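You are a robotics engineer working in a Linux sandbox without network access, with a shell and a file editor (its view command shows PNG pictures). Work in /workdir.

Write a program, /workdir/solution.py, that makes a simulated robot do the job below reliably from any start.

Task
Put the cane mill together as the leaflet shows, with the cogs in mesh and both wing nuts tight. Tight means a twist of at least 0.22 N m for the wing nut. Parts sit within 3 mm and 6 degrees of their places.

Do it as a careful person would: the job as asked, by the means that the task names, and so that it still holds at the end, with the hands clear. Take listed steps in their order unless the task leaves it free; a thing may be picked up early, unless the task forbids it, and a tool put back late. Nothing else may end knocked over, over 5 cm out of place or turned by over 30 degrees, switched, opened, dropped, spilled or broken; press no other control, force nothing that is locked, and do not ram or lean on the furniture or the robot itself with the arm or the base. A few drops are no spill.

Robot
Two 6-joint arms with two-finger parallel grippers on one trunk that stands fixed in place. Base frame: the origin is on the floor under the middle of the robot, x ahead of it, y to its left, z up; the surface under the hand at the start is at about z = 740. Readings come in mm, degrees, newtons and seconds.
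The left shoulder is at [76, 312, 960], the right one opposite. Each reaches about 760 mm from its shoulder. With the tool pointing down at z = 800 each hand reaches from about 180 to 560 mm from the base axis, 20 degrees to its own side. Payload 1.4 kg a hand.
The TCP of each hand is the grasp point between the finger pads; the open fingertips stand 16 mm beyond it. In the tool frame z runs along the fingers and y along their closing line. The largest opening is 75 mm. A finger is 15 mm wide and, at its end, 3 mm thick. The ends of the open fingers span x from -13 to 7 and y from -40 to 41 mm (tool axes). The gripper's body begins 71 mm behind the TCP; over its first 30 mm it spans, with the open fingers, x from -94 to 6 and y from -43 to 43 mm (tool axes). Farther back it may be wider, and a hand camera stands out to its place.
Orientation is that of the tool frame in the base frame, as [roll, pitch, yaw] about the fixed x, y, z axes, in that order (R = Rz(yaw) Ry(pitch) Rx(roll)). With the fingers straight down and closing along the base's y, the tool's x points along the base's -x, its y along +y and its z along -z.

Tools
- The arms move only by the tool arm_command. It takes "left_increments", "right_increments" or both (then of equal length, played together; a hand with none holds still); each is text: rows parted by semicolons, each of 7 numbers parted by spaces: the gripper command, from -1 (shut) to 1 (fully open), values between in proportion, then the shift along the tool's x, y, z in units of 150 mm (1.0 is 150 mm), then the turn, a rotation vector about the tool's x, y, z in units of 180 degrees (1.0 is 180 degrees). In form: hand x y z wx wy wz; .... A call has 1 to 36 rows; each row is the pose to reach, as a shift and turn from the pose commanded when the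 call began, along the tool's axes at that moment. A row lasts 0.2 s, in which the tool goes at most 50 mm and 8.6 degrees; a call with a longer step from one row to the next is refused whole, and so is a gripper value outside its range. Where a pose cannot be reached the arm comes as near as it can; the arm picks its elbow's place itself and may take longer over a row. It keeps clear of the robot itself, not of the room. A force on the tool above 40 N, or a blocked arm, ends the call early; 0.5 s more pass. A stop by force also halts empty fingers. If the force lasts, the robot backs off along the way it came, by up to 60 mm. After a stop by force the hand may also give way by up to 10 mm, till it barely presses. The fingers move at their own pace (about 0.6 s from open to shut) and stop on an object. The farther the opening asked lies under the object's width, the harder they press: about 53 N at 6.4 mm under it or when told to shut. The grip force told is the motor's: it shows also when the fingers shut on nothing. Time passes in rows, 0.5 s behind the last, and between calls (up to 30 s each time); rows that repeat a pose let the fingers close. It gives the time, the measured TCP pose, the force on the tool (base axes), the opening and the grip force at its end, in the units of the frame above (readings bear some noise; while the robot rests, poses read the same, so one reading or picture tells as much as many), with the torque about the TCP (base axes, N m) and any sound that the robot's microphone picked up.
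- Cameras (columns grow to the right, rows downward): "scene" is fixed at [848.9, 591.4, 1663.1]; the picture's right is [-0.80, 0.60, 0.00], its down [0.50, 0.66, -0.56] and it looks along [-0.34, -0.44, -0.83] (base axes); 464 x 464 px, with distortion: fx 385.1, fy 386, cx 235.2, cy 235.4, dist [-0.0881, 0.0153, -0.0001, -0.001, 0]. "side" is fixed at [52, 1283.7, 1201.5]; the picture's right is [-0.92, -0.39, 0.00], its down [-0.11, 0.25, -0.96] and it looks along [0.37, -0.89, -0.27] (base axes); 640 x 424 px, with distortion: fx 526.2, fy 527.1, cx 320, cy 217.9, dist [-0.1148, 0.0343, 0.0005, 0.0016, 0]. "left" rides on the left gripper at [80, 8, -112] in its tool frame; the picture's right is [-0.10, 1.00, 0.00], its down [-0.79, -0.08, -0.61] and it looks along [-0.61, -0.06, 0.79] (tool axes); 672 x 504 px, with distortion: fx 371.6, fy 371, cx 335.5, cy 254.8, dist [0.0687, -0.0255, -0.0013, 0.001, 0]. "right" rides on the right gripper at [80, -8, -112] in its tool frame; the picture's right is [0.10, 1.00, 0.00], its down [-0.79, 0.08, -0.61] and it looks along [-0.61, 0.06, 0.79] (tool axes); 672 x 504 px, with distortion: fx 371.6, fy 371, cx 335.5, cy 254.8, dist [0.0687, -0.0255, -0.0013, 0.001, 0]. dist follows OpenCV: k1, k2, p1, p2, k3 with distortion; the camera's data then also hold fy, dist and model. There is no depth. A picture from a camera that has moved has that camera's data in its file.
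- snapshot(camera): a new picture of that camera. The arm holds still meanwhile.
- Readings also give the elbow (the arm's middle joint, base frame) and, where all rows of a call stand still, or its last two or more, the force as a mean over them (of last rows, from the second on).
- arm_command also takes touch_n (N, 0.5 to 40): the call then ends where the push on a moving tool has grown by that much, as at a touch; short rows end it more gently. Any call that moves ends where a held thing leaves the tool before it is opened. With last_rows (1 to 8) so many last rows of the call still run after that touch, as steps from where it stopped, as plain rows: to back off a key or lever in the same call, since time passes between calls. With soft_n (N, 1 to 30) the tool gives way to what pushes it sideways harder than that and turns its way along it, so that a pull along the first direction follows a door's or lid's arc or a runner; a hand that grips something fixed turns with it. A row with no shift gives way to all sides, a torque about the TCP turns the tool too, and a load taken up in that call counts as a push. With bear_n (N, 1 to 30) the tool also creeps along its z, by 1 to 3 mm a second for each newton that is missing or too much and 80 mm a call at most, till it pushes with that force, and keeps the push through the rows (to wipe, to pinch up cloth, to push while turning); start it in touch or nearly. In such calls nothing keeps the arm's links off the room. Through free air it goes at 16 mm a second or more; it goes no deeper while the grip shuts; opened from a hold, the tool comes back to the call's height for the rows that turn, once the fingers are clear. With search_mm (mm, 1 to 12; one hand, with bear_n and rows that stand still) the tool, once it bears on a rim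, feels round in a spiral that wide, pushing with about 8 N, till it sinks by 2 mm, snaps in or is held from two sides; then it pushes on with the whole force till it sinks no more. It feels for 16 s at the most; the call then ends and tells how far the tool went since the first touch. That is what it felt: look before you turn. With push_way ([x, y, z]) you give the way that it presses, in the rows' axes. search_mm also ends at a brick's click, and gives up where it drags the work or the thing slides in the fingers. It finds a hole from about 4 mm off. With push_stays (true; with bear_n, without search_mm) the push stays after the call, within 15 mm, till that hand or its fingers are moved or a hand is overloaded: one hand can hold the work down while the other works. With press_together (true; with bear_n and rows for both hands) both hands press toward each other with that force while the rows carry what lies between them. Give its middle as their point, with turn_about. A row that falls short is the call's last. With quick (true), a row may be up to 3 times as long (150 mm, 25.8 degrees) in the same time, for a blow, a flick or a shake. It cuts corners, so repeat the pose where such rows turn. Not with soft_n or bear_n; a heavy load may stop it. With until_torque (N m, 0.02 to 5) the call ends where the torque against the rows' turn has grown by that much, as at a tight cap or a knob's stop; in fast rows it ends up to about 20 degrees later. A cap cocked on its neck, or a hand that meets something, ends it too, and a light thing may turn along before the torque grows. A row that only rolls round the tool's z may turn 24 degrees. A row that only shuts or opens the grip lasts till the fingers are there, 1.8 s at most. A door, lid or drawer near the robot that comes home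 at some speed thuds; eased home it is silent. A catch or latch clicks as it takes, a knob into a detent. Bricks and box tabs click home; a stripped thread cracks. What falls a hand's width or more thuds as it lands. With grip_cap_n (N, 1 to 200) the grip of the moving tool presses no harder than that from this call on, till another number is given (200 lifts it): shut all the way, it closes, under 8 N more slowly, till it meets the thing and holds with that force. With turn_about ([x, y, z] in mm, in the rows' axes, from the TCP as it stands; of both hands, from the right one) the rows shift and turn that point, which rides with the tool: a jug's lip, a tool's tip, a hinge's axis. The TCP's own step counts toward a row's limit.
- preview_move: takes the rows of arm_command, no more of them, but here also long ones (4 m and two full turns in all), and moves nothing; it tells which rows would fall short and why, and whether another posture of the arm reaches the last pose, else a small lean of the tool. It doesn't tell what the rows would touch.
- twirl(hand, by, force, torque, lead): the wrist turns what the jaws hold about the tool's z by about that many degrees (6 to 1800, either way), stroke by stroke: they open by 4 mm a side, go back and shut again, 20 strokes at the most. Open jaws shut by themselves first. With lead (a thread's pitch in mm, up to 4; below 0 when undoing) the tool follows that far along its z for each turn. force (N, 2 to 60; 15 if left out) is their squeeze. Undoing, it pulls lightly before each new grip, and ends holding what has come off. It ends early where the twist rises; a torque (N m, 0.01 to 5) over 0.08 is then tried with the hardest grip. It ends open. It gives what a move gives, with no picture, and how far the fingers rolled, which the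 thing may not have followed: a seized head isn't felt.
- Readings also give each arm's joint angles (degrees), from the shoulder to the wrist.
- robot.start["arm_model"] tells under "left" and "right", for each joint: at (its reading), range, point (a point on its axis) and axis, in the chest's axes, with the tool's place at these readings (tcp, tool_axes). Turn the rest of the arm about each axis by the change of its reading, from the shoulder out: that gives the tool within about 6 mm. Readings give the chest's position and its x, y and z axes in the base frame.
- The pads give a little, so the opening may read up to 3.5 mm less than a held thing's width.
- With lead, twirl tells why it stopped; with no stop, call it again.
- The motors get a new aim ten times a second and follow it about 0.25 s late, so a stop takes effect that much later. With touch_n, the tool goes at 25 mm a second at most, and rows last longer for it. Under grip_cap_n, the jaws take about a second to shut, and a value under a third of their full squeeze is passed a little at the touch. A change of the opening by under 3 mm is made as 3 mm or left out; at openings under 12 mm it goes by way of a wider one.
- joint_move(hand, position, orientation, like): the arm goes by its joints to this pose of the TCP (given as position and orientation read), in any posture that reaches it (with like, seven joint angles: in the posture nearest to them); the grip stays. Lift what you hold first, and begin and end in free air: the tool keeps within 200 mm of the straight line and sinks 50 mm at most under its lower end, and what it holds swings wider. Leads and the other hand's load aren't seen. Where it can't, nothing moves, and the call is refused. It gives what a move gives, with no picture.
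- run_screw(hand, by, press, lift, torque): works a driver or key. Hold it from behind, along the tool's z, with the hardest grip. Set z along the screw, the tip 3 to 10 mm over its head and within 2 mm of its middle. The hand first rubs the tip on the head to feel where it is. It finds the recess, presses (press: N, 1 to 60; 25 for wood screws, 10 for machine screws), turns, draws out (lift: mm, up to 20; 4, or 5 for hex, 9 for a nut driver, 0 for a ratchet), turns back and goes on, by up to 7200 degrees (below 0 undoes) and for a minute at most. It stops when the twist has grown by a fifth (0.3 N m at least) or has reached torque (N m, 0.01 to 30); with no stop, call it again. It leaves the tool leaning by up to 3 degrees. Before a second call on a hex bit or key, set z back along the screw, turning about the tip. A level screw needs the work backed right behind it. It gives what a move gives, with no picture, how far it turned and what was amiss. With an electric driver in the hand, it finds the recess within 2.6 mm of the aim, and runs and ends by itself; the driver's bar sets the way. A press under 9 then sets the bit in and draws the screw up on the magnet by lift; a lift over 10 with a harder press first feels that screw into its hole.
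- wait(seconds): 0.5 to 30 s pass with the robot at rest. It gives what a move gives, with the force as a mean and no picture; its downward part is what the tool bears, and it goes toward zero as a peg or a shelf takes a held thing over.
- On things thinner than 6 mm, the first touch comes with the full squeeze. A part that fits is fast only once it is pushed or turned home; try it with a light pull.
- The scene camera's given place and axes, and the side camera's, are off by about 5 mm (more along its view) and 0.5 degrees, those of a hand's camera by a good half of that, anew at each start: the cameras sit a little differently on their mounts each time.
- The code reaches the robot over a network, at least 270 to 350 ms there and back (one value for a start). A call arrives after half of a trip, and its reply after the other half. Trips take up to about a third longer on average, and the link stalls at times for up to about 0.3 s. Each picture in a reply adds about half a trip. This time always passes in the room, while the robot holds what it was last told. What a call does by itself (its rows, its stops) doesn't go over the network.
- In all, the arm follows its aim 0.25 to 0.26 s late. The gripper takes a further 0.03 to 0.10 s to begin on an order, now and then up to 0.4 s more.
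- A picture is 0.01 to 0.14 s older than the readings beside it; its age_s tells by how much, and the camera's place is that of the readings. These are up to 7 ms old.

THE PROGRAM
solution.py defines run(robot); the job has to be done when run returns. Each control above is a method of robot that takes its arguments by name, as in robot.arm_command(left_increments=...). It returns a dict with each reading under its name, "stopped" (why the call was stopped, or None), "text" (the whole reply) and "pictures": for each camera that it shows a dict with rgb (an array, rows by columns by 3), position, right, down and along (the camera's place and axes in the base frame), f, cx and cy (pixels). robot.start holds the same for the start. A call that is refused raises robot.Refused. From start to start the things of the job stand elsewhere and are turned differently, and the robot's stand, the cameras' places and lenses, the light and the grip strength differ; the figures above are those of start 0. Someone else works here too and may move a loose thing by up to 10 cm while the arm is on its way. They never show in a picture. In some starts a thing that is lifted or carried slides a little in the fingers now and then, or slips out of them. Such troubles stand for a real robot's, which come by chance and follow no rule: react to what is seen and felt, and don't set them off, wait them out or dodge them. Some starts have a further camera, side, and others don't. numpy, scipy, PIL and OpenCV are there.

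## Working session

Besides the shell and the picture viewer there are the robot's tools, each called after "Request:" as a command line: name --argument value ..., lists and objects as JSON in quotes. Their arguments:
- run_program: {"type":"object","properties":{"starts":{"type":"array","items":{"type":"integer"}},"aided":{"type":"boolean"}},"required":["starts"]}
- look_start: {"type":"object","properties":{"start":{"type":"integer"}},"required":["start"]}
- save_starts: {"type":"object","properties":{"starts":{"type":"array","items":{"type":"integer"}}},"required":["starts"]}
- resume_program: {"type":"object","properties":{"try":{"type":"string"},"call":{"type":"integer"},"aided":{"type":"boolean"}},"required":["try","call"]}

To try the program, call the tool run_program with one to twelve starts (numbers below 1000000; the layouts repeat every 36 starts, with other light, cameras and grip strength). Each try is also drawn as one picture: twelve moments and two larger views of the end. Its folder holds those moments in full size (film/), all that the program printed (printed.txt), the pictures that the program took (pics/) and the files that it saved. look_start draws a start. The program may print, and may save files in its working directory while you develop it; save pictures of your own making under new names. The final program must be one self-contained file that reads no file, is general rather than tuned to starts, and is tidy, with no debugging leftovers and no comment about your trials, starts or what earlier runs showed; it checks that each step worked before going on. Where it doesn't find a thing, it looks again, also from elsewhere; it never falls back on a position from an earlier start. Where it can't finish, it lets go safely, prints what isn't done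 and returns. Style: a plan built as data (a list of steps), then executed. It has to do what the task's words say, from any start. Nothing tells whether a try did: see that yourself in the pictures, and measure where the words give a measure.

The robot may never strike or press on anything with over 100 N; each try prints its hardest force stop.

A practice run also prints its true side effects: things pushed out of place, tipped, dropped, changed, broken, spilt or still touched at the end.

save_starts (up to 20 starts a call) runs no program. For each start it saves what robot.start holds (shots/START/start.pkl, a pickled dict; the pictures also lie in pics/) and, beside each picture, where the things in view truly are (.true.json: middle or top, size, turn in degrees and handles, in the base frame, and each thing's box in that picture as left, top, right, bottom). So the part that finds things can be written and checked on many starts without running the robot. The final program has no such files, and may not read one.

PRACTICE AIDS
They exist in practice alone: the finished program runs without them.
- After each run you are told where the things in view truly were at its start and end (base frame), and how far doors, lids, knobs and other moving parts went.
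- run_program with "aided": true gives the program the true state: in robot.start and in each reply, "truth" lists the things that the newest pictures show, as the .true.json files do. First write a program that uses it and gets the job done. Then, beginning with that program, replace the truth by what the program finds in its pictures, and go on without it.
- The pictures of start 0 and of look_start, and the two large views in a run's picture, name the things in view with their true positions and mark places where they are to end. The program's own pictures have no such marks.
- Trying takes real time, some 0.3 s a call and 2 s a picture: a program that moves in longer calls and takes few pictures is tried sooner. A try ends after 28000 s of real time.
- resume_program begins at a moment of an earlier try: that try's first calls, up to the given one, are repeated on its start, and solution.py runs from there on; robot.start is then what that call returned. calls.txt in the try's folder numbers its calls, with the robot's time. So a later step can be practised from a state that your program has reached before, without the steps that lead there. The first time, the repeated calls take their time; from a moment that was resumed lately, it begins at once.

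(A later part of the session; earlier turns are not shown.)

```bash
cd /workdir; cat src/j_grasp.py src/k_put.py src/l_relay.py src/m_nut.py src/y_plan.py
```

```text
# ---------------------------------------------------------------------------- taking a thing

TIP, PAD = (0, 0, 9), (-3, 0, 1)        # places between the fingers, in the tool's frame
SQUARE = (0, 90, 180, 270)


class Grip(NamedTuple):
    """A way to hold a thing: its point lies at the pad, across the width."""
    point: tuple
    width: float
    pad: tuple
    headings: tuple = tuple(range(0, 360, 10))      # of the hand, in the thing's frame
    cost: float = 0.0

    def tool(self, heading, pitch):
        """The tool's pose in the thing's frame."""
        R = aimed(heading, pitch)
        return Pose(self.point - R @ self.pad, R)


GRIPS = {
    "bush": [Grip((0, 0, 17), 28, TIP)],
    "side roller": [Grip((0, 0, 104), 12, PAD)],
    "drive roller": [Grip((0, 0, 106), 12, PAD)],
    "post": [Grip((0, 0, 56), 30, PAD, SQUARE), Grip((0, 0, 68), 30, PAD, SQUARE, 1)],
    "beam": [Grip((x, 0, 11), 44, TIP, (0, 180), abs(x) / 30) for x in (-85, -70, -55, -40, 0, 40, 55, 70, 85)],
    "guide": [Grip((0, 0, 48), 66, PAD, (90, 270)), Grip((0, 0, 48), 14, PAD, (0, 180))],
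    "strainer": [Grip((0, 0, 18), 44, TIP), Grip((0, 0, 21), 44, TIP, cost=1)],
    "crank": [Grip((0, 0, 14), 26, TIP, (0, 180)), Grip((0, 0, 22.5), 26, TIP, (90, 270), 2),
              Grip((60, 0, 9), 16, TIP, (0, 180), 3)],
    "grip": [Grip((0, 0, 26), 25, PAD)],
    "wing nut": [Grip((0, 0, 10), 16.4, TIP, (0, 180))],
}


class Hold(NamedTuple):
    """A plan for one hand to carry a thing: the tool in the thing's frame, and where the thing goes."""
    cost: float
    arm: Arm
    thing: Thing
    grip: Grip
    tool: Pose
    goal: Pose


def gape(width, spare):
    return min(75.0, width + 2 * spare)


def plan_hold(cell, arm, thing, start, goal, rise=20.0, let_go=0.0):
    """The best way for this arm to take the thing at start and lower it from rise to let_go mm over the goal."""
    ends, others = (start, goal.shifted(UP * let_go)), cell.besides(thing)

    @functools.lru_cache(None)
    def strain(end, grip, heading, pitch):
        tool = ends[end] @ grip.tool(heading, pitch)
        if abs(tool.R[2, 1]) > 0.12 or tool.R[2, 2] > -0.3 or tool.R[2, 0] > 0.65:
            return np.inf
        *_, lean, roll = unchain(tool.shifted(-arm.shoulder))
        if abs(roll) > HIGHEST[5] + 5:
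            return np.inf
        room = min(arm.room(tool.shifted(UP * height)) for height in (0, rise + 18 - let_go if end else 50))
        return np.inf if room < 1 else 30 / (room + 1) + abs(roll) / 40 + abs(lean) / 25 + 2.2 * abs(tool.R[2, 0] / tool.R[2, 2])

    @functools.lru_cache(None)
    def squeeze(end, grip, heading, pitch):
        balls, tool = hand_balls(2 * round(gape(grip.width, 5) / 2), arm.side), grip.tool(heading, pitch)
        if (thing.model.gaps(tool(balls[:, :3])) - balls[:, 3] - 6 * (balls[:, 2] < -60)).min() < 1:
            return np.inf
        postures = [arm.posture_for((ends[end] @ tool).shifted(UP * height)) for height in (0, 12, 25, 45)]
        gap = cell.clearances(arm, postures, others, gape(grip.width, 4 if end else 8), tips=False).min()
        return np.inf if gap < 1.5 else 24 / min(gap, 12) - 2

    ways, period = [], PERIODS.get(thing.kind, 10)
    for grip, pitch in itertools.product(GRIPS[thing.kind], range(-180, 180, 5)):
        for heading in grip.headings:
            first = grip.cost + strain(0, grip, heading, pitch)
            for spin in range(0, 360, period) if first < np.inf else ():
                cost = first + strain(1, grip, (heading + spin) % 360, pitch)
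                ways += [(cost, grip, heading, pitch, spin)] * int(cost < np.inf)
    best, least = None, np.inf
    for cost, grip, heading, pitch, spin in sorted(ways, key=lambda way: way[0]):
        if cost < least:
            cost += squeeze(0, grip, heading, pitch)
        if cost < least:
            cost += squeeze(1, grip, (heading + spin) % 360, pitch)
        if cost < least:
            best, least = Hold(cost, arm, thing, grip, grip.tool(heading, pitch), goal @ upright(0, 0, 0, spin)), cost
    return best


def close_on(arm, goal):
    """From just over it, brings the open fingers to the goal pose."""
    arm.aim(TIP, goal(TIP), 1.5)
    for short in (2.0, 0.3, 0.0):
        if arm.tool(TIP)[2] - goal(TIP)[2] > 1.3:
            arm.sink(TIP, goal(TIP) + UP * short, free=short > 1)


def take(cell, hold):
    """Goes over the thing, looks at it from near, grips it and lifts it."""
    arm, thing, width = hold.arm, hold.thing, hold.grip.width
    others, spin = cell.besides(thing), thing.kind in PERIODS or thing.pose.tilt > 45

    def over(height):
        return (thing.pose @ hold.tool).shifted(UP * height)

    cell.make_way(arm, [over(0)])
    cell.go(arm, cell.way_out(arm, over(60), gape(width, 14)), opening=gape(width, 14), rest=2)
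    support = pin_down(cell.picture(arm), thing, others, 8, 8 * spin)
    if support < 0.3:
        raise Trouble(f"the {thing.kind} is not where it was")
    arm.slide(over(25), opening=gape(width, 8), rest=2)
    fit([cell.picture(arm)], [thing], others, {thing: loose(2, 2, 2, 0.2, 0.2, 2 * spin)}, (4, 3, 2, 1.5, 1, 1))
    arm.slide(over(10), 40, rest=2)
    close_on(arm, over(0))
    grasp = arm.tool.inv() @ thing.pose
    arm.grip(0)
    if abs(arm.width - width + 1) > 3.5:
        raise Trouble(f"the fingers missed the {thing.kind}")
    point = grasp(hold.grip.point)
    if len(hold.grip.headings) <= len(SQUARE):
        grasp = grasp.turned_about(point, turn(np.degrees(np.cross(grasp.R @ hold.tool.R[:, 1], (0, 1, 0)))))
    arm.held, arm.grasp = thing, grasp.shifted((0, -point[1], 0))
    arm.slide(arm.tool.shifted(UP * 48), 40, learn=False)


# ----------------------------------------------------------------------------- fitting a part

class Step(NamedTuple):
    """One piece of work on one part."""
    name: str
    work: Callable
    kind: str
    place: Pose             # in the bed's frame
    entry: float = 0.0      # how far over its place the part begins to go in
    onto: tuple = ()        # the earlier steps whose parts it meets, from the first to the last
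    rise: float = 0.0       # how far over its place it has to come along, if that is higher
    let_go: float = 0.0     # how far over its place it may be let go
    twist: float = 0.0      # how far it is turned to the right before it is let go
    hands: tuple = ("left", "right")


YAW_PLAY = {"post": 2.0, "side roller": 3.0, "drive roller": 1.5, "guide": 0.7, "beam": 0.3, "crank": 1.0}


def shifted_goal(cell, step, goal, which=0):
    """The goal, moved along with one of the parts that the thing has to meet."""
    if not step.onto:
        return goal
    part, mouth = cell.built[step.onto[which]], goal.p + UP * step.entry
    move = part.pose @ part.seat.inv()
    return goal.nudged(np.r_[(move(mouth) - mouth)[:2], 0, 0, 0, move.yaw * (step.kind == "crank")])


def receivers(cell, step):
    """The parts that the step has to meet, and how far each may have moved."""
    parts = [cell.built[name] for name in step.onto]
    return {part: loose(0.5, 0.5, 0.3, *[0.05 if part.kind == "beam" else 0.4] * 2,
                        {"beam": 0.3, "bush": 0}.get(part.kind, 3)) for part in parts}


def lowest_hold(cell, arm, goal, entry):
    """How far over the goal the hand has to let go so that it touches nothing."""
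    heights = np.arange(0, entry, 1.0)[:12]
    postures = [arm.posture_for(goal.shifted(UP * height) @ arm.grasp.inv()) for height in heights]
    return heights[np.argmax(np.r_[cell.clearances(arm, postures)[:-1] > 0, True])]


def feel_in(cell, arm, step, seat, groping):
    """From just over its place, lowers the held thing into it; tells whether it got to the bottom."""
    mouth, goal, entry = shifted_goal(cell, step, seat), shifted_goal(cell, step, seat, -1), step.entry
    foot, floor = arm.grasp.p, lowest_hold(cell, arm, goal, entry)
    yaw_within, under = YAW_PLAY.get(step.kind), arm.grasp(arm.grasp.inv().p * (0.6, 0, 0) * (step.kind == "beam"))

    def height():
        return arm.tool(foot)[2] - goal.p[2]

    miss = arm.aim(foot, mouth.p + UP * entry, 0.7, *([(mouth @ arm.grasp.inv()).yaw, yaw_within] if yaw_within else []))
    note("aimed", miss, floor, mouth)
    arm.sink(foot, mouth.p + UP * (entry - 3))
    note("sunk", mouth)
    arm.press(Push(-5 * UP, under))
    note("pressed", mouth)
    if groping and height() > entry - 4.5:
        arm.send([arm.sent] * 2, bear_n=4, search_mm=5, push_way=list(-arm.tool.R[2]))
        note("searched", mouth)
    for force in (3, 6):
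        if floor + 2 < height() < entry - 4.5:
            arm.slide(goal.shifted(UP * (floor - 2)) @ arm.grasp.inv(), 45, push=Push(-force * UP, under), learn=False)
            note("home", goal)
    return height() < min(floor + 4, entry - 4.5)


def let_go(cell, arm, pose):
    """Opens the fingers as far as there is room, and rises till the camera shows the thing."""
    thing, spares = arm.held, (10, 8, 6, 4)
    roomy = [cell.clearances(arm, [arm.posture], opening=gape(arm.width, spare), tips=False)[0] > 3 for spare in spares]
    arm.held, thing.pose = None, pose
    arm.slacken(gape(arm.width, spares[np.argmax(roomy[:-1] + [True])]))
    top = thing.pose(thing.model.corners)[:, 2].max()
    arm.slide(arm.tool.shifted(UP * max(top + 30 - arm.tool.p[2], 25)), 50, rest=2, learn=False)


def bring(cell, arm, step, goal):
    """Carries the held thing to over its goal, with the other hand's camera looking on."""
    thing, rise = arm.held, max(step.rise, step.entry)
    ends = [goal.shifted(UP * height) @ arm.grasp.inv() for height in (rise + 22, 0)]
    cell.make_way(arm, ends)
    cell.go(arm, cell.way_out(arm, ends[0]), rest=2)
    cell.watch(arm, ends, [Thing(thing.kind, goal.shifted(UP * (step.entry + 10))), *receivers(cell, step)])
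    cell.look(arm)
    note("staged", goal)


def check_seat(cell, arm, thing, goal, entry):
    """Looks where the thing has come to rest; tells whether that is the goal."""
    views, found = cell.look(arm), []
    for rise in (0, 4, 8, entry):
        thing.pose = goal.shifted(UP * rise)
        fit(views, [thing], cell.things, {thing: loose(1, 1, 2, 1, 1, 3 * (thing.kind in PERIODS))}, (4, 3, 2, 1.5, 1, 1))
        found.append((edge_support(views, thing, cell.things)[0] + 0.08 * (rise == 0), thing.pose))
    support, thing.pose = max(found, key=lambda pair: pair[0])
    miss = thing.pose.minus(goal)
    note("left", miss, tuple(pair[0] for pair in found))
    return support > 0.25 and norm(miss[:3]) < 3.5 and norm(miss[3:]) < 7


def put(cell, arm, step, seat):
    """Carries the held thing to its seat, fits it there, lets go and looks how it sits."""
    thing = arm.held

    def over(height):
        return shifted_goal(cell, step, seat).shifted(UP * height) @ arm.grasp.inv()

    bring(cell, arm, step, seat)
    if step.rise or norm((arm.tool.p - over(0).p)[:2]) > 10:
        arm.slide(over(max(step.rise, step.entry) + 12), 30, rest=2, learn=False)
    for count in range(6):
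        arm.slide(over(step.entry + 10), 30, rest=2, learn=False)
        cell.look(arm, receivers(cell, step))
        note("looked", shifted_goal(cell, step, seat), *[thing.pose.minus(thing.seat) for thing in receivers(cell, step)])
        if feel_in(cell, arm, step, seat, count >= 2):
            break
        arm.slide(over(step.entry + 20), 40, learn=False)
    else:
        raise Trouble(f"the {thing.kind} does not go into its place")
    goal = shifted_goal(cell, step, seat, -1)
    if step.twist:
        arm.follow(arm.arc(arm.tool, goal.p, -step.twist, 35), Push(-4 * UP, arm.grasp.p), learn=False)
        goal = seat = Pose(goal.p, rot_z((arm.tool @ arm.grasp).yaw))
        note("twisted", goal)
    let_go(cell, arm, goal)
    if not check_seat(cell, arm, thing, goal, step.entry):
        raise Trouble(f"the {thing.kind} does not sit in its place")
    thing.seat, cell.built[step.name] = seat, thing


# ------------------------------------------------------------- setting a part down on the way

def resting_places(cell, thing, stance):
    """Poses in this stance, turned in various ways, on free table near the middle."""
    others, skin = cell.besides(thing), thing.model.skin(9)
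    spots = sorted(itertools.product(range(330, 640, 20), range(-440, 441, 40)),
                   key=lambda spot: norm(np.subtract(spot, cell.bed.pose((0, -155, 0))[:2]) * (1.5, 1)))
    period = PERIODS.get(thing.kind, 30) if stance.tilt < 1 else 360
    for yaw in range(0, period, 30):
        turned = upright(0, 0, TABLE, cell.bed.pose.yaw + yaw) @ stance
        for spot in spots:
            pose = turned.shifted((*(spot - turned(thing.model.middle)[:2]), 0))
            points = pose(skin)
            if points[:, 0].min() > NEAR_EDGE + 25 and all(
                    other.model.gaps(other.pose.inv()(points)).min() > 28 for other in others):
                yield pose
                break


def plan_carry(cell, step, things):
    """The next carry that takes one of the things to the step's place, or nearer to that by a stop on the table."""
    def best(thing, start, goals):
        holds = [plan_hold(cell, cell.arms[hand], thing, start, *goal) for hands, *goal in goals for hand in hands]
        return min(filter(None, holds), key=lambda hold: hold.cost, default=None)

    goals = [(step.hands, cell.bed.pose @ step.place, max(step.rise, step.entry), step.let_go)]
    direct = min(filter(None, [best(thing, thing.pose, goals) for thing in things]), key=lambda hold: hold.cost, default=None)
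    if direct:
        return direct, True
    for thing in things:
        stops = [(best(thing, pose, goals), pose) for pose in resting_places(cell, thing, Pose())]
        for _, pose in sorted((stop for stop in stops if stop[0]), key=lambda stop: stop[0].cost):
            hold = best(thing, thing.pose, [(cell.arms, pose)])
            if hold:
                return hold, False
    raise Trouble(f"no hand can carry the {step.kind} to its place")


def set_down(cell, arm, goal):
    """Carries the held thing to the goal on the table and lets go of it there."""
    thing, tool = arm.held, goal @ arm.grasp.inv()
    cell.make_way(arm, [tool])
    cell.go(arm, cell.way_out(arm, tool.shifted(UP * 40)))
    arm.slide(tool.shifted(UP * 14), 50, learn=False)
    arm.slide(tool.shifted(UP * -2), 15, push=Push(-1.5 * UP), learn=False)
    note("down", goal)
    let_go(cell, arm, goal)
    note("rests", pin_down(cell.picture(arm), thing, cell.besides(thing), 8, 8), thing.pose.minus(goal))


def fit_part(cell, step):
    """Takes a part of the step's kind and builds it in."""
    for _ in range(4):
        hold, direct = plan_carry(cell, step, sorted(cell.loose(step.kind), key=lambda thing: thing.pose.p[0])[:3])
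        note("plan", direct, hold.arm.name, hold.cost, (hold.goal @ hold.tool).R[:, 2] * 10, hold.grip.point)
        take(cell, hold)
        note("took", hold.arm.width, np.array(hold.arm.reply[hold.arm.name + "_wrist_force"]), hold.arm.grasp.inv().p - hold.tool.p)
        checkpoint(step.name + "_held", goal=hold.goal)
        if direct:
            return put(cell, hold.arm, step, hold.goal)
        set_down(cell, hold.arm, hold.goal)
    raise Trouble(f"the {step.kind} cannot be brought to its place")


# ---------------------------------------------------------------------- tightening a wing nut
# The hand cannot stand upright over a rod. It leans and goes round the rod, a quarter turn at a
# time, holding the nut by its hub and by the ends of its wings in turn.

NUT_GAPE, NUT_SQUEEZE = 58.0, 22.0


def watch_nut(cell, arm, nut, axis):
    """Finds the nut's height and how it is turned; returns how well the picture confirms that."""
    views, found = cell.look(arm), []
    start = upright(*axis[:2], nut.pose.p[2], nut.pose.yaw)
    for lag in (0, 15, 30, -15, 50, 70, 90, -40, -65):
        nut.pose = start @ upright(0, 0, 0, lag)
        fit(views, [nut], cell.things, {nut: loose(0.6, 0.6, 1, 0, 0, 8)}, (6, 4, 3, 2, 1.5, 1))
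        found.append((edge_support(views, nut, cell.things)[0] - 0.0005 * abs(lag), nut.pose))
        if found[-1][0] > 0.55:
            break
    support, nut.pose = max(found, key=lambda pair: pair[0])
    return support


def tighten(cell, step):
    """Runs a wing nut down its rod until it is tight."""
    arm, nut, axis = cell.arms[step.hands[0]], cell.built[step.onto[0]], cell.bed.pose(step.place.p)
    last = np.degrees(np.arctan2(*(axis - arm.shoulder)[1::-1])) - 50

    def hand(heading, pitch, rise=0.0):
        grip = Grip((0, 0, max(nut.pose.p[2] - axis[2] + 8.5, 9.5) + rise), 0, TIP)
        return upright(*axis, heading) @ grip.tool(0, pitch)

    def first():
        return last + 22 + (nut.pose.yaw - last - 22) % 90

    def heading():
        return wrap(arm.tool.yaw + 180)

    pitch = next((pitch for pitch in range(15, 40, 3)
                  if min(arm.room(hand(last + turned, pitch, 5)) for turned in (0, 112)) > 8), 40)
    cell.other(arm).watching = False
    cell.make_way(arm, [hand(last + turned, pitch) for turned in (0, 55, 110)])
    cell.go(arm, hand(first(), pitch, 40), opening=NUT_GAPE, rest=2)
    watch_nut(cell, arm, nut, axis)
    arm.slide(hand(first(), pitch), 30, rest=2, learn=False)
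    for count in range(40):
        expected = nut.pose.yaw
        support = watch_nut(cell, arm, nut, axis)
        start, near = first(), nut.pose.p[2] < axis[2] + 1.2
        if abs(start - heading()) > 6:
            arm.follow(arm.arc(hand(heading(), pitch), axis, start - heading(), 60), learn=False)
        start = heading()
        postures = arm.arc(hand(start, pitch), axis, last - start, 20 if near else 55)
        stopped = arm.follow([arm.posture] * 4 + postures, learn=False, opening=0, grip_cap_n=NUT_SQUEEZE,
                             until_torque=0.3, quick=not near)
        note("stroke", count, support, wrap(nut.pose.yaw - expected), nut.pose.p - axis, start, heading(), arm.width,
             (arm.sent - arm.posture - arm.bias)[3:], np.array(arm.reply[arm.name + "_moment"]) * 100, arm.tool(TIP) - axis, stopped and stopped[:100])
        nut.pose = nut.pose.turned_about(axis, rot_z(heading() - start)).shifted(UP * (heading() - start) / 240)
        if stopped and near:
            checkpoint(step.name + "_seated")
            for twist in (0.2, 0.35, 0.5):
                arm.press(Push(twist=-twist))
                note("twist", twist, heading(), arm.width, (arm.sent - arm.posture - arm.bias)[3:], np.array(arm.reply[arm.name + "_moment"]) * 100)
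            arm.slacken(NUT_GAPE)
            expected = nut.pose.yaw
            note("after", watch_nut(cell, arm, nut, axis), wrap(nut.pose.yaw - expected), nut.pose.p - axis)
            break
        arm.follow([arm.posture] + arm.arc(hand(heading(), pitch), axis, first() - heading(), 70),
                   learn=False, opening=NUT_GAPE, quick=True, rest=2)
    else:
        raise Trouble("the wing nut does not get tight")
    arm.slide(arm.tool.shifted(UP * 35), 50, learn=False, grip_cap_n=200)
    nut.seat, cell.built[step.name] = nut.pose, nut


# ---------------------------------------------------------------------------------- the plan

LEFT, MIDDLE, RIGHT = HOLES
PLAN = [
    Step("strainer", fit_part, "strainer", upright(*RECESS, -9), 9, let_go=3),
    Step("left lower bush", fit_part, "bush", upright(LEFT, 0, -11.3), 11.3, let_go=4),
    Step("middle lower bush", fit_part, "bush", upright(MIDDLE, 0, -11.3), 11.3, let_go=4),
    Step("right lower bush", fit_part, "bush", upright(RIGHT, 0, -11.3), 11.3, let_go=4),
    Step("right post", fit_part, "post", upright(RODS[1], 0, 0), 114),
    Step("left post", fit_part, "post", upright(RODS[0], 0, 0), 114),
    Step("right roller", fit_part, "side roller", upright(RIGHT, 0, -8, 15), 15, ("right lower bush",)),
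    Step("drive roller", fit_part, "drive roller", upright(MIDDLE, 0, -8), 15, ("middle lower bush",)),
    Step("left roller", fit_part, "side roller", upright(LEFT, 0, -8, 15), 15, ("left lower bush",)),
    Step("guide", fit_part, "guide", upright(26, -44, 0), 10),
    Step("beam", fit_part, "beam", upright(0, 0, 82), 32, rise=56),
    Step("right wing nut", fit_part, "wing nut", upright(RODS[1], 0, 109, 160), 5, twist=90, hands=("right",)),
    Step("right wing nut tight", tighten, "wing nut", upright(RODS[1], 0, 100), onto=("right wing nut",), hands=("right",)),
    Step("left wing nut", fit_part, "wing nut", upright(RODS[0], 0, 109, 115), 5, twist=90, hands=("left",)),
    Step("left wing nut tight", tighten, "wing nut", upright(RODS[0], 0, 100), onto=("left wing nut",), hands=("left",)),
    Step("right upper bush", fit_part, "bush", upright(RIGHT, 0, 88.5), 16.5, ("right roller", "beam"), let_go=4),
    Step("middle upper bush", fit_part, "bush", upright(MIDDLE, 0, 88.5), 49.5, ("drive roller", "beam"), let_go=4),
    Step("left upper bush", fit_part, "bush", upright(LEFT, 0, 88.5), 16.5, ("left roller", "beam"), let_go=4),
    Step("crank", fit_part, "crank", upright(0, 0, 122), 16, ("drive roller",)),
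    Step("grip", fit_part, "grip", upright(118, 0, 134), 31, ("crank",)),
]
```

```bash
cd /workdir; ls runs | tail -12; for s in 40; do echo == $s; grep -v '^      stopped' runs/024_start$s/notes.txt | sed -n '/^beam/,$p' | cut -c1-230 | head -70; done
```

```text
021_start4
021_start9
022_start33
023_start33
024_start36
024_start40
024_start45
024_start49
024_start56
024_start59
024_start66
024_start69
== 40
beam
    357 843 plan True right 16.2 [-0.1  6.4 -7.7] 85.0 0.0 11.0
    368 868 took 44.1 [ 0.2  0.6 -6.8] [-1.6  0.  -0.1]
    373 881 staged [ 31.1 -34.9  25.7] [-1.8  5.9 -1.2] F [-0.2 -1.  -3.3]
    377 890 looked [ 35.6 -44.6   9.3] [-0.  10.6  0.8] F [-0.6 -0.1 -3.3]
    380 900 aimed 28.0 0.0 [ 16.8 -29.5  -2.1] [ 3.6 12.9 -3. ] F [-3.4 -2.5 -0.8]
    381 904 sunk [ 19.2 -33.4  12.1] [ 3.6 13.  -3. ] F [ 0.1  0.5 -4.4]
    382 906 pressed [ 24.  -38.2  13.9] [ 2.9 12.1 -3.2] F [-0.5 -0.1 -4.9]
    383 909 home [ 52.  -63.5 -15.2] [-0.  -1.   0.4] F [-2.4  0.5  3.5]
    387 913 left [-0.3 -0.2  0.6 -0.4  0.2 -0.1] 0.3 0.2 0.2 0.1
right wing nut
    387 913 plan True right 11.4 [ 1.4  4.  -9.1] 0.0 0.0 10.0
    400 943 took 15.7 [-0.8  0.1 -1.5] [ 0.5  0.  -1.4]
    404 953 staged [ 1.7  0.9 27. ] [-1.2  0.  -0.3] F [-0.8 -1.4 -0.9]
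    407 957 looked [ 2.4  0.8 10. ] [-1.1 -0.3 -0.1] F [3.8 1.5 0.7]
    410 967 aimed 1.2 0.0 [-0.1 -0.3 14.7] [-1.5  0.7  0.2] F [-3.  -1.2 -1.5]
    411 970 sunk [-0.1 -1.6  3.9] [-2.6  0.2  0.2] F [-3.3 -0.5  1.4]
    412 971 pressed [ 1.  -1.6  3. ] [-2.8 -0.1  0.2] F [-0.8 -0.6  6.6]
    416 975 looked [ 0.8 -0.6 10.7] [-0.4 -0.4  0.5] F [3.3 1.9 0.7]
    419 985 aimed 1.3 0.0 [-0.4  2.3 15.7] [0.1 0.1 0.5] F [-3.6 -1.9 -0.9]
    420 987 sunk [0.  1.  3.4] [-1.1 -0.5  0.5] F [-0.8 -0.7  1.7]
    421 989 pressed [0.7 0.8 2. ] [-1.4 -0.6  0.5] F [-4.7 -1.7  5.5]
    425 993 looked [-0.8  0.1  9.4] [-0.8 -0.4  0.2] F [ 3.4  1.7 -0.4]
    428 1003 aimed 1.7 0.0 [ 0.5  2.4 16.1] [-0.4 -0.6 -0. ] F [-2.9 -1.  -0.8]
    429 1005 sunk [1.5 1.  3. ] [-1.7 -1.3 -0.1] F [-4.8 -1.2  0.9]
    430 1007 pressed [1.6 0.7 1.8] [-2.  -1.5 -0. ] F [-3.3 -0.8  5. ]
    431 1024 searched [ 4.4  2.1 -3.2] [-2.5 -0.1  1.1] F [-2.3 -1.3 -0.4]
    432 1029 twisted [ 1.5 -4.3 -4.7] [ 0.1  2.  -0. ] F [-2.7 -0.3  4.9]
    436 1033 left [ 0.5 -0.4 -0.6  0.2  0.6 -0.2] 0.3 0.2 0.2 0.2
right wing nut tight
    443 1052 stroke 0 0.5 -8.9 [ 1.2 -0.5  6.9] 67.3 -22.5 43.2 [-0.5  1.7  0.3] [19. -6.  7.] [-3.8  0.7  9.3] None
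    447 1064 stroke 1 0.3 29.5 [-0.6  0.4  7.3] 7.5 -22.9 15.4 [ 0.4  0.1 -0.2] [11. -6.  0.] [-1.3  0.  12.8] stopped in row 9 (right hand): the held thing left the tool; the commanded pose is now the measured 
    451 1074 stroke 2 0.4 98.5 [ 1.4 -0.4  7.3] 75.2 -21.4 43.2 [0.8 0.5 1.4] [-20.   8.   9.] [-1.3  0.6 13.1] None
    454 1082 stroke 3 0.3 -0.8 [0.2 0.2 7.8] 68.6 -22.0 15.7 [1.2 1.6 0.9] [16. -7.  6.] [-3.7  1.4 11.2] None
    458 1092 stroke 4 0.3 -65.9 [-0.5  0.2  7.6] 1.8 -22.5 15.7 [1.5 0.9 0.7] [ 5. -2.  5.] [-0.4  0.3 12.5] None
    462 1102 stroke 5 0.3 -38.7 [-0.4  0.2  8. ] 28.7 -22.7 15.4 [1.9 0.4 0.8] [6. 3. 1.] [ 3.3 -1.  13.1] None
    466 1111 stroke 6 0.3 -13.5 [ 0.  -0.1  7.9] 53.6 -22.1 15.7 [1.2 0.8 1. ] [-1.  2. 10.] [-0.5  0.3 13.7] None
    470 1121 stroke 7 0.2 46.8 [-0.3  0.1  7.5] 25.0 -22.5 15.7 [1.2 0.3 0.8] [3. 3. 4.] [ 2.5 -0.7 13.6] None
    474 1132 stroke 8 0.2 16.7 [0.  0.  7.6] 83.4 -22.2 15.4 [0.8 1.7 0.5] [6. 4. 7.] [-5.5  2.3  9.9] None
    478 1141 stroke 9 0.3 52.4 [-0.4  0.2  7.7] 30.6 -22.8 15.7 [2.2 0.5 0.7] [ 4. -4.  2.] [ 2.2 -0.3 13.9] None
    481 1149 stroke 10 0.3 -5.3 [ 0.6 -0.2  7.5] 67.5 -21.7 42.9 [0.6 0.9 1.2] [-6.  4.  7.] [-1.7  0.6 13.1] None
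    485 1160 stroke 11 0.3 26.7 [-0.3  0.1  6.8] -0.3 -22.0 43.2 [1.6 1.  1. ] [-6.  6.  8.] [-1.9  1.4 11.6] None
    489 1170 stroke 12 0.3 15.1 [-0.1  0.1  7. ] 82.3 -22.0 15.7 [1.2 1.5 0.9] [-1.  8.  6.] [-3.2  1.   8. ] None
    493 1180 stroke 13 0.3 -66.0 [-0.7  0.2  6.6] 2.5 -23.0 15.4 [1.1 0.7 0.3] [ 5.  1. -2.] [ 0.8 -0.4 11.8] None
    497 1190 stroke 14 0.3 -38.4 [-0.7  0.4  7. ] 28.6 -22.9 15.1 [0.9 0.4 0.4] [6. 2. 3.] [ 2.7 -0.6 12.8] None
    501 1200 stroke 15 0.3 15.3 [ 0.8 -0.1  7. ] 82.1 -21.8 43.5 [1.8 0.6 1.2] [-18.  12.   6.] [-0.8  0.2 11.9] None
    504 1208 stroke 16 0.3 -5.4 [ 0.4 -0.1  7. ] 68.3 -21.9 15.4 [0.6 1.2 1.1] [5. 9. 7.] [-1.3  0.3 11.1] None
    507 1216 stroke 17 0.3 0.3 [ 0.2 -0.1  6.4] 62.7 -21.8 15.7 [1.5 1.5 1.1] [ 8. -3. 11.] [-3.8  1.9  8.7] None
    511 1226 stroke 18 0.2 18.0 [-0.2  0.   6.2] 86.2 -21.9 15.4 [1.1 1.6 1.1] [2. 7. 5.] [-3.5  1.2  9.9] None
    515 1236 stroke 19 0.3 -65.7 [-0.6  0.2  6.1] 3.0 -22.8 15.1 [1.1 0.8 0.3] [8. 2. 5.] [-0.5 -0.  11.1] None
    519 1248 stroke 20 0.2 51.1 [-0.1 -0.2  5.8] 28.2 -22.2 15.1 [2.  0.2 1.2] [-3.  6.  7.] [ 2.1 -0.8 14.3] None
    523 1258 stroke 21 0.2 14.5 [0.  0.  5.9] 82.3 -21.8 15.7 [1.4 1.7 1.1] [5. 6. 8.] [-4.   1.5  6.7] None
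    527 1268 stroke 22 0.2 13.3 [ 1.  -0.2  5.6] 81.5 -21.8 43.5 [1.7 0.5 1.2] [-10.   3.   4.] [-0.5  0.3 11.1] None
    531 1277 stroke 23 0.3 -15.5 [ 0.  -0.1  4.9] 52.5 -22.1 15.4 [1.8 1.  0.9] [9. 5. 4.] [-1.9  0.7  8.2] None
    535 1287 stroke 24 0.3 27.2 [ 1.3 -0.3  4.8] 5.1 -23.2 15.4 [1.5 0.8 0.2] [ 8. -8. -1.] [-0.3  0.1  9.6] None
    539 1297 stroke 25 0.3 28.2 [ 1.  -0.2  5.1] 4.9 -23.2 15.4 [1.2 0.6 0.3] [ 9. -9.  6.] [-0.8 -0.   9.5] None
    542 1305 stroke 26 0.2 2.3 [ 0.5 -0.2  5.3] 66.1 48.4 15.7 [ 0.4  0.1 -0.2] [2. 4. 1.] [-0.7 -1.5  6.6] stopped in row 7 (right hand): the held thing left the tool; the commanded pose is now the measured 
    546 1313 stroke 27 0.3 70.2 [ 0.7 -0.6  4.8] 28.0 -26.4 15.1 [1.1 0.  0.8] [  2. -11.  10.] [ 1.8 -1.7 10. ] None
    550 1323 stroke 28 0.2 -37.7 [ 0.6 -0.1  5. ] 18.0 -34.0 15.7 [ 0.2 -0.4  1.2] [3. 3. 5.] [ 4.9 -7.   5.7] None
    554 1333 stroke 29 0.2 1.2 [-0.1  0.2  5.1] 35.9 -54.4 2.9 [ 0.6 -0.6  1.3] [-7.  6.  9.] [ 13.  -13.   -0.3] None
    558 1346 stroke 30 0.2 0.1 [-0.2  0.2  5. ] -1.6 -91.9 0.0 [5.8 0.7 0.5] [-2.  2.  7.] [ 31.2 -91.6   6.1] None
Traceback (most recent call last):
  File "<string>", line 78, in guarded
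  File "solution.py", line 5, in f
    survey(cell);say('survey',cell.robot.n,cell.bed.pose.p,len(cell.things),[k for k,n,_ in STOCK if len(cell.loose(k))<n-(k=='side roller')]);checkpoint('survey');steps(cell)
                                                                                                                                                                    ~~~~~^^^^^^
  File "<string>", line 8, in steps
  File "/workdir/src/m_nut.py", line 49, in tighten
    arm.follow(arm.arc(hand(heading(), pitch), axis, start - heading(), 60), learn=False)
    ~~~~~~~~~~^^^^^^^^^^^^^^^^^^^^^^^^^^^^^^^^^^^^^^^^^^^^^^^^^^^^^^^^^^^^^^^^^^^^^^^^^^^
```

View /workdir/start0/pics/000_scene.png

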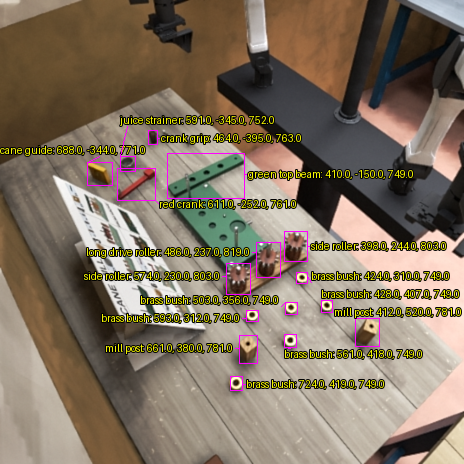

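```bash
cd /workdir; cat dev/lg.py dev/vw.py; python3 dev/lg.py 024_start40 368 387 | cut -c1-260; sed -n '/^beam/,/^right wing nut/p' runs/024_start40/notes.txt | cut -c1-250
```

```text
from lib import *
D=load(sys.argv[1]);a,b=int(sys.argv[2]),int(sys.argv[3]);B=Pose(*D['bed'])
np.set_printoptions(precision=1)
for e in D['log']:
    if a<=e['call']<=b:
        if e['k']=='view':print(e['call'],'view',os.path.basename(e['file']),e['caller'][-2:])
        else:print(e['call'],round(e['t']),e['arm'][0],e['caller'][-2:],e['rows'],'at',B.inv()(e['tool']),'w',e['width'],'lead',e['sent']-e['q'],'bias',e['bias'],'F',np.array(e['force']),*[t[:60] for t in e['text']])
from lib import *
D=load(sys.argv[1]);calls=[int(c) for c in sys.argv[2].split(',')];size=int(sys.argv[3]) if len(sys.argv)>3 else 448;ims=[]
for c in calls:
    e=min(D['views'],key=lambda e:abs(e['call']-c));v=getview(D,e);T=things_of(e['things'] or [])
    im=overlay(v,T,s=size/672) if T and len(sys.argv)<5 else cv2.resize(v.rgb[:,:,::-1],None,fx=size/672,fy=size/672,interpolation=cv2.INTER_AREA);cv2.putText(im,str(e['call']),(4,16),0,.5,(0,255,255),1);ims.append(im)
n=max(1,1400//size);ims+=[0*ims[0]]*(-len(ims)%n if len(ims)>n else 0)
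cv2.imwrite('m0.png',np.vstack([np.hstack(ims[i:i+n]) for i in range(0,len(ims),n)]))
368 868 r ['slide', 'follow'] 8 at [183.7  79.3   8.3] w 44.1 lead [ 0.  -4.  -0.4 -1.5  0.1 -0.1] bias [ 0.1  0.1  0.3 -0.4  0.1  0.3] F [ 0.2  0.6 -6.8]
369 870 r ['slide', 'follow'] 4 at [187.   90.3   6.9] w 44.1 lead [-0.3  0.  -1.4 -0.1 -0.5 -0.1] bias [ 0.1  0.1  0.3 -0.4  0.1  0.3] F [-4.1 -1.2 -4.4]
371 881 r ['travel', 'follow'] 37 at [-53.7 -33.9 148.8] w 43.8 lead [ 0.3  1.1 -3.4 -0.8 -0.7 -0.3] bias [ 0.1  0.1  0.3 -0.4  0.1  0.3] F [-0.3 -1.1 -2.4]
372 view 419_right.png ['look', 'picture']
373 view 420_left.png ['look', 'picture']
374 886 r ['slide', 'follow'] 13 at [-44.4 -53.6 140.8] w 43.8 lead [ 0.5 -0.1 -7.5  3.1  1.2 -0. ] bias [ 0.   0.1  0.2 -0.3  0.1  0.2] F [ 0.6  0.2 -5.2]
375 890 r ['slide', 'follow'] 15 at [-51.5 -45.  126.2] w 43.8 lead [ 0.4  0.4 -1.5 -0.9  0.8  0.6] bias [ 0.   0.1  0.2 -0.3  0.1  0.2] F [-0.1 -0.4 -3.9]
376 view 423_right.png ['look', 'picture']
377 view 424_left.png ['look', 'picture']
378 895 r ['feel_in', 'aim'] 9 at [-64.2 -28.4 123.5] w 44.1 lead [-0.2 -0.1 -2.9 -4.1 -0.3 -2.9] bias [ 0.   0.1  0.2 -0.3  0.1  0.2] F [-2.9 -1.4 -0.6]
379 897 r ['feel_in', 'aim'] 9 at [-65.6 -27.  119.5] w 43.8 lead [-0.2 -0.7 -0.4 -5.9  0.1 -2.1] bias [ 0.   0.1  0.2 -0.3  0.1  0.2] F [-2.6 -1.  -1.2]
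380 900 r ['feel_in', 'aim'] 9 at [-66.5 -27.1 118.9] w 43.8 lead [-0.1 -0.6  0.1 -6.4  0.6 -2.3] bias [ 0.   0.1  0.2 -0.3  0.1  0.2] F [-3.4 -2.5 -0.8]
381 904 r ['feel_in', 'sink'] 14 at [-64.  -30.9 133.2] w 43.8 lead [-0.  -4.8  3.  -3.6  0.3  0.1] bias [ 0.   0.1  0.2 -0.3  0.1  0.2] F [ 0.1  0.5 -4.4]
382 906 r ['feel_in', 'press'] 5 at [-59.8 -35.1 133.7] w 43.8 lead [-0.   0.  -1.1 -0.6  0.6  0.2] bias [ 0.   0.1  0.2 -0.3  0.1  0.2] F [-0.5 -0.1 -4.9]
383 909 r ['slide', 'follow'] 9 at [-38.2 -64.3  84.4] w 43.8 lead [-0.3  5.5 -5.7  2.2  0.3 -0.5] bias [ 0.   0.1  0.2 -0.3  0.1  0.2] F [-2.4  0.5  3.5]
384 910 r ['let_go', 'slacken'] 3 at [-37.7 -65.6  81. ] w 56.0 lead [-0.  -2.6  5.  -3.   0.1  0.4] bias [ 0.   0.1  0.2 -0.3  0.1  0.2] F [ 0.1  0.  -0.3]
385 913 r ['slide', 'follow'] 8 at [-26.6 -77.6 122.1] w 56.0 lead [-0.   0.7 -5.4  2.6  0.1  0.4] bias [ 0.   0.1  0.2 -0.3  0.1  0.2] F [ 0.5  0.1 -0.9]
386 view 433_right.png ['look', 'picture']
387 view 434_left.png ['look', 'picture']
beam
    357 843 plan True right 16.2 [-0.1  6.4 -7.7] 85.0 0.0 11.0
    368 868 took 44.1 [ 0.2  0.6 -6.8] [-1.6  0.  -0.1]
    373 881 staged [ 31.1 -34.9  25.7] [-1.8  5.9 -1.2] F [-0.2 -1.  -3.3]
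    377 890 looked [ 35.6 -44.6   9.3] [-0.  10.6  0.8] F [-0.6 -0.1 -3.3]
    380 900 aimed 28.0 0.0 [ 16.8 -29.5  -2.1] [ 3.6 12.9 -3. ] F [-3.4 -2.5 -0.8]
    381 904 sunk [ 19.2 -33.4  12.1] [ 3.6 13.  -3. ] F [ 0.1  0.5 -4.4]
    382 906 pressed [ 24.  -38.2  13.9] [ 2.9 12.1 -3.2] F [-0.5 -0.1 -4.9]
    383 909 home [ 52.  -63.5 -15.2] [-0.  -1.   0.4] F [-2.4  0.5  3.5]
    387 913 left [-0.3 -0.2  0.6 -0.4  0.2 -0.1] 0.3 0.2 0.2 0.1
right wing nut
```

```bash
cd /workdir; for s in 45 56 69 36 59; do echo == $s;  sed -n '/^beam/,/^right wing nut/p' runs/024_start$s/notes.txt | cut -c1-200; done
```

```text
== 45
beam
    356 848 plan True right 19.6 [ 0.   6.4 -7.7] 85.0 0.0 11.0
    367 872 took 43.9 [ 0.1  0.4 -6.1] [-0.5 -0.   0.3]
    371 883 staged [ 31.7 -43.1  14.4] [-2.1  8.9 -1.3] F [-1.8 -1.2 -4.6]
    375 894 looked [ 45.8 -55.7  -4.7] [-0.5  6.4  0.4] F [-0.7 -0.3 -2.4]
    378 903 aimed 31.8 0.0 [ 20.2 -32.2  -2.6] [ 4.5 11.9 -4.1] F [-2.9 -2.4 -1.4]
    379 907 sunk [ 22.9 -37.3  26.6] [ 5.  12.8 -4.6] F [-0.6 -1.  -5.5]
    380 909 pressed [ 32.  -48.2   1.6] [ 1.9  9.7 -5. ] F [ 1.8  1.7 -0.5]
    384 912 left [ 0.  -0.2 -0.1  0.1  1.   0.2] 0.3 0.2 0.2 0.1
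right wing nut
== 56
beam
    347 833 plan True right 19.1 [-0.3  6.4 -7.7] 85.0 0.0 11.0
    359 862 took 44.0 [ 0.   0.  -6.3] [-0.5  0.   0.6]
    363 873 staged [ 34.5 -48.4  39.9] [-1.7  0.5  0.1] F [-1.   0.1 -4.4]
    367 883 looked [ 28.  -48.2   1.7] [-1.5  0.3  0.2] F [ 2.4  0.9 -3.5]
    370 893 aimed 29.4 8.0 [ 15.4 -31.1  -0.4] [ 3.  2. -3.] F [-5.4 -4.7 -1.5]
    371 897 sunk [ 14.3 -33.1  17. ] [ 3.4  3.  -2.7] F [ 3.   0.7 -5. ]
    372 899 pressed [ 19.6 -38.2  14.1] [ 2.3  1.9 -2.9] F [-1.9 -0.7 -4.1]
    373 902 home [ 21.6 -38.1   6.6] [ 0.8  1.8 -0.8] F [-2.9 -0.5  5.4]
    377 905 left [ 0.4 -0.1  0.6  0.3  0.9  0.5] 0.3 0.2 0.2 0.1
right wing nut
== 69
beam
    330 745 plan True right 16.3 [ 0.   7.1 -7.1] 40.0 0.0 11.0
    342 772 took 44.0 [ 0.1  0.3 -7.1] [-0.3  0.   0.4]
    348 787 staged [ 7.4 -2.8 58.7] [-1.7 -3.1 -0.5] F [-5.9 -0.2 -5.7]
    352 793 looked [ 4.8 -2.  35.4] [-1.  -1.5 -0.3] F [ 3.1  1.9 -3.1]
    355 803 aimed 1.5 0.0 [ 1.4 -0.2 33. ] [ 0.  -0.9  0.5] F [-0.2 -0.2 -2.4]
    356 804 sunk [ 1.3 -0.4 30.8] [-0.2 -0.8  0.5] F [-2.7 -2.  -2.6]
    357 806 pressed [ 1.6 -1.1 27.3] [-0.5 -1.1  0.6] F [-3.4 -2.1  3. ]
    358 808 home [-0.6 -0.7 28.3] [0.4 1.9 0.1] F [-2.6 -3.4 10.9]
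    362 812 looked [ 2.2  1.2 36.2] [-0.8 -1.2 -0.5] F [ 4.8 -0.3 -2.2]
    365 821 aimed 1.3 0.0 [ 0.9  1.  34. ] [-0.4 -1.   0.2] F [-1.8 -0.3 -4.4]
    366 823 sunk [ 0.8  0.4 21.1] [-1.4 -1.4  0.3] F [ 0.   0.1 -3.8]
    367 825 pressed [ 1.3 -0.1 13.7] [-1.8 -1.9  0.2] F [-0.1  0.6 -0.3]
    368 826 home [ 1.2  0.9 11.8] [ 0.9  0.  -0.1] F [ 2.1 -0.2  5.9]
    369 828 home [-0.3 -1.1  9. ] [ 0.6 -0.   0.2] F [-3.1 -2.5 10.6]
    373 832 looked [ 1.  -3.  33.3] [-1.  -0.6  0.4] F [ 5.3  0.9 -2.9]
    376 842 aimed 0.5 0.0 [ 0.4 -0.8 28.6] [-0.2 -1.1  0.5] F [ 1.1  0.  -4. ]
    377 843 sunk [ 0.2 -0.8 28.6] [-0.  -1.2  0.5] F [ 2.8  1.9 -3.7]
    378 845 pressed [ 1.8 -0.4 24.6] [ 0.2 -2.2  0.4] F [ 2.8  2.1 -1.3]
    379 847 home [-0.4 -0.3 10.3] [-0.3  1.1  0.3] F [-0.4 -1.6  8.5]
    380 849 home [-0.8 -1.3  8.8] [-0.   1.   0.4] F [-3.4 -2.4 11.1]
    384 853 looked [ 0.4 -2.5 36.7] [-0.1 -2.   0.2] F [ 3.1  1.4 -2.3]
    387 863 aimed 0.5 0.0 [ 0.1 -0.8 29.4] [ 0.3 -2.8 -0.3] F [-1.8  0.4 -4.5]
    388 864 sunk [-0.5 -2.5 24.4] [-0.2 -3.1 -0.2] F [ 0.7  0.4 -1.2]
    389 866 pressed [ 0.3 -2.6 20.9] [-0.2 -3.8 -0.1] F [-0.1  1.2  4.1]
    390 868 home [-3.6 -2.9 22.6] [-0.7  2.4 -0.1] F [-2.4 -2.8 10.7]
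    391 870 home [-3.7 -3.1 20.9] [-0.6  2.1 -0.1] F [-1.  -2.6 14.4]
    395 874 looked [ 0.3 -1.  22. ] [-1.3 -5.2  0.2] F [ 5.8  4.2 -4.3]
    398 884 aimed 1.7 0.0 [-1.  -0.9 19.6] [-0.5 -5.3  1. ] F [ 0.9  1.1 -2.6]
    399 886 sunk [-1.6 -0.9 21.2] [-0.3 -5.3  1. ] F [ 2.2  2.2 -5.9]
    400 887 pressed [-0.2 -1.1 17.7] [-0.4 -5.6  0.9] F [ 1.7  2.2 -1.9]
    401 889 home [ 0.2 -0.7 -0.4] [0.7 0.1 0.6] F [2.5 0.  0. ]
    405 893 left [-0.8 -0.3  0.   0.1  0.3  0.1] 0.5 0.2 0.2 0.1
right wing nut
== 36
beam
    315 699 plan True right 15.8 [ 0.3  7.1 -7.1] 40.0 0.0 11.0
    327 723 took 44.0 [-0.1 -1.  -6.1] [ 1.2 -0.  -1.5]
    331 736 staged [ 8.2  0.5 52.1] [-1.  -9.2  0.1] F [-4.6 -1.1 -5.8]
    335 743 looked [ 3.7 -0.7 32.8] [-1.3 -0.2 -0.3] F [ 3.4  1.2 -3.1]
    338 752 aimed 3.7 0.0 [ 2.9  2.3 31.4] [ 1.7 -0.   1.9] F [-3.4 -1.1 -4.1]
    339 754 sunk [ 2.6  2.  29.9] [1.2 0.  2. ] F [-5.4 -2.9 -0.4]
    340 756 pressed [ 2.2  1.4 28.1] [ 1.1 -0.2  2. ] F [-3.6 -1.9  6.1]
    344 759 looked [ 2.7  0.1 33. ] [-0.5 -0.4 -0.4] F [ 5.5  1.2 -2.6]
    347 769 aimed 2.5 0.0 [ 2.1  1.3 31.6] [ 0.8 -0.3  0.6] F [-2.6 -0.8 -5.1]
    348 770 sunk [ 1.6  1.  29.3] [ 0.4 -0.2  0.7] F [-4.8 -2.  -1.2]
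    349 772 pressed [ 2.5  1.  27.6] [ 0.3 -0.4  0.5] F [-2.7 -0.3  4.3]
    353 776 looked [ 4.8 -2.  33.9] [-1.1 -0.7 -0.4] F [ 3.3  0.  -4. ]
    356 785 aimed 4.4 0.0 [ 4.1  1.6 32.8] [ 1.3 -0.4  1.1] F [-1.4  0.4 -3.6]
    357 787 sunk [ 3.7  1.8 29.4] [ 0.9 -0.5  1.2] F [-5.2 -3.  -0.3]
    358 788 pressed [ 4.2  1.4 28.1] [ 0.8 -0.6  1.2] F [-0.3 -1.2  6.5]
      stopped stopped in row 2 (right hand): it sank and bears again, or is held from two sides; the com [[-1.3, 3.0, -31.3]]
    359 801 searched [ 3.4  0.9 -4.1] [-2.9 -3.5  0.1] F [-2.3  0.1  0.8]
    363 805 left [-0.1  0.1  0.   0.1  0.2  0. ] 0.5 0.2 0.2 0.1
right wing nut
== 59
beam
    313 719 plan True right 15.5 [ 0.1  7.1 -7.1] 40.0 0.0 11.0
    324 743 took 44.0 [-0.3 -0.1 -6.2] [-0.1 -0.   0.9]
TROUBLE there is no clear way for the right arm 325
TROUBLE there is no clear way for the right arm 325
real 1120 cpu 98 MB 355
```

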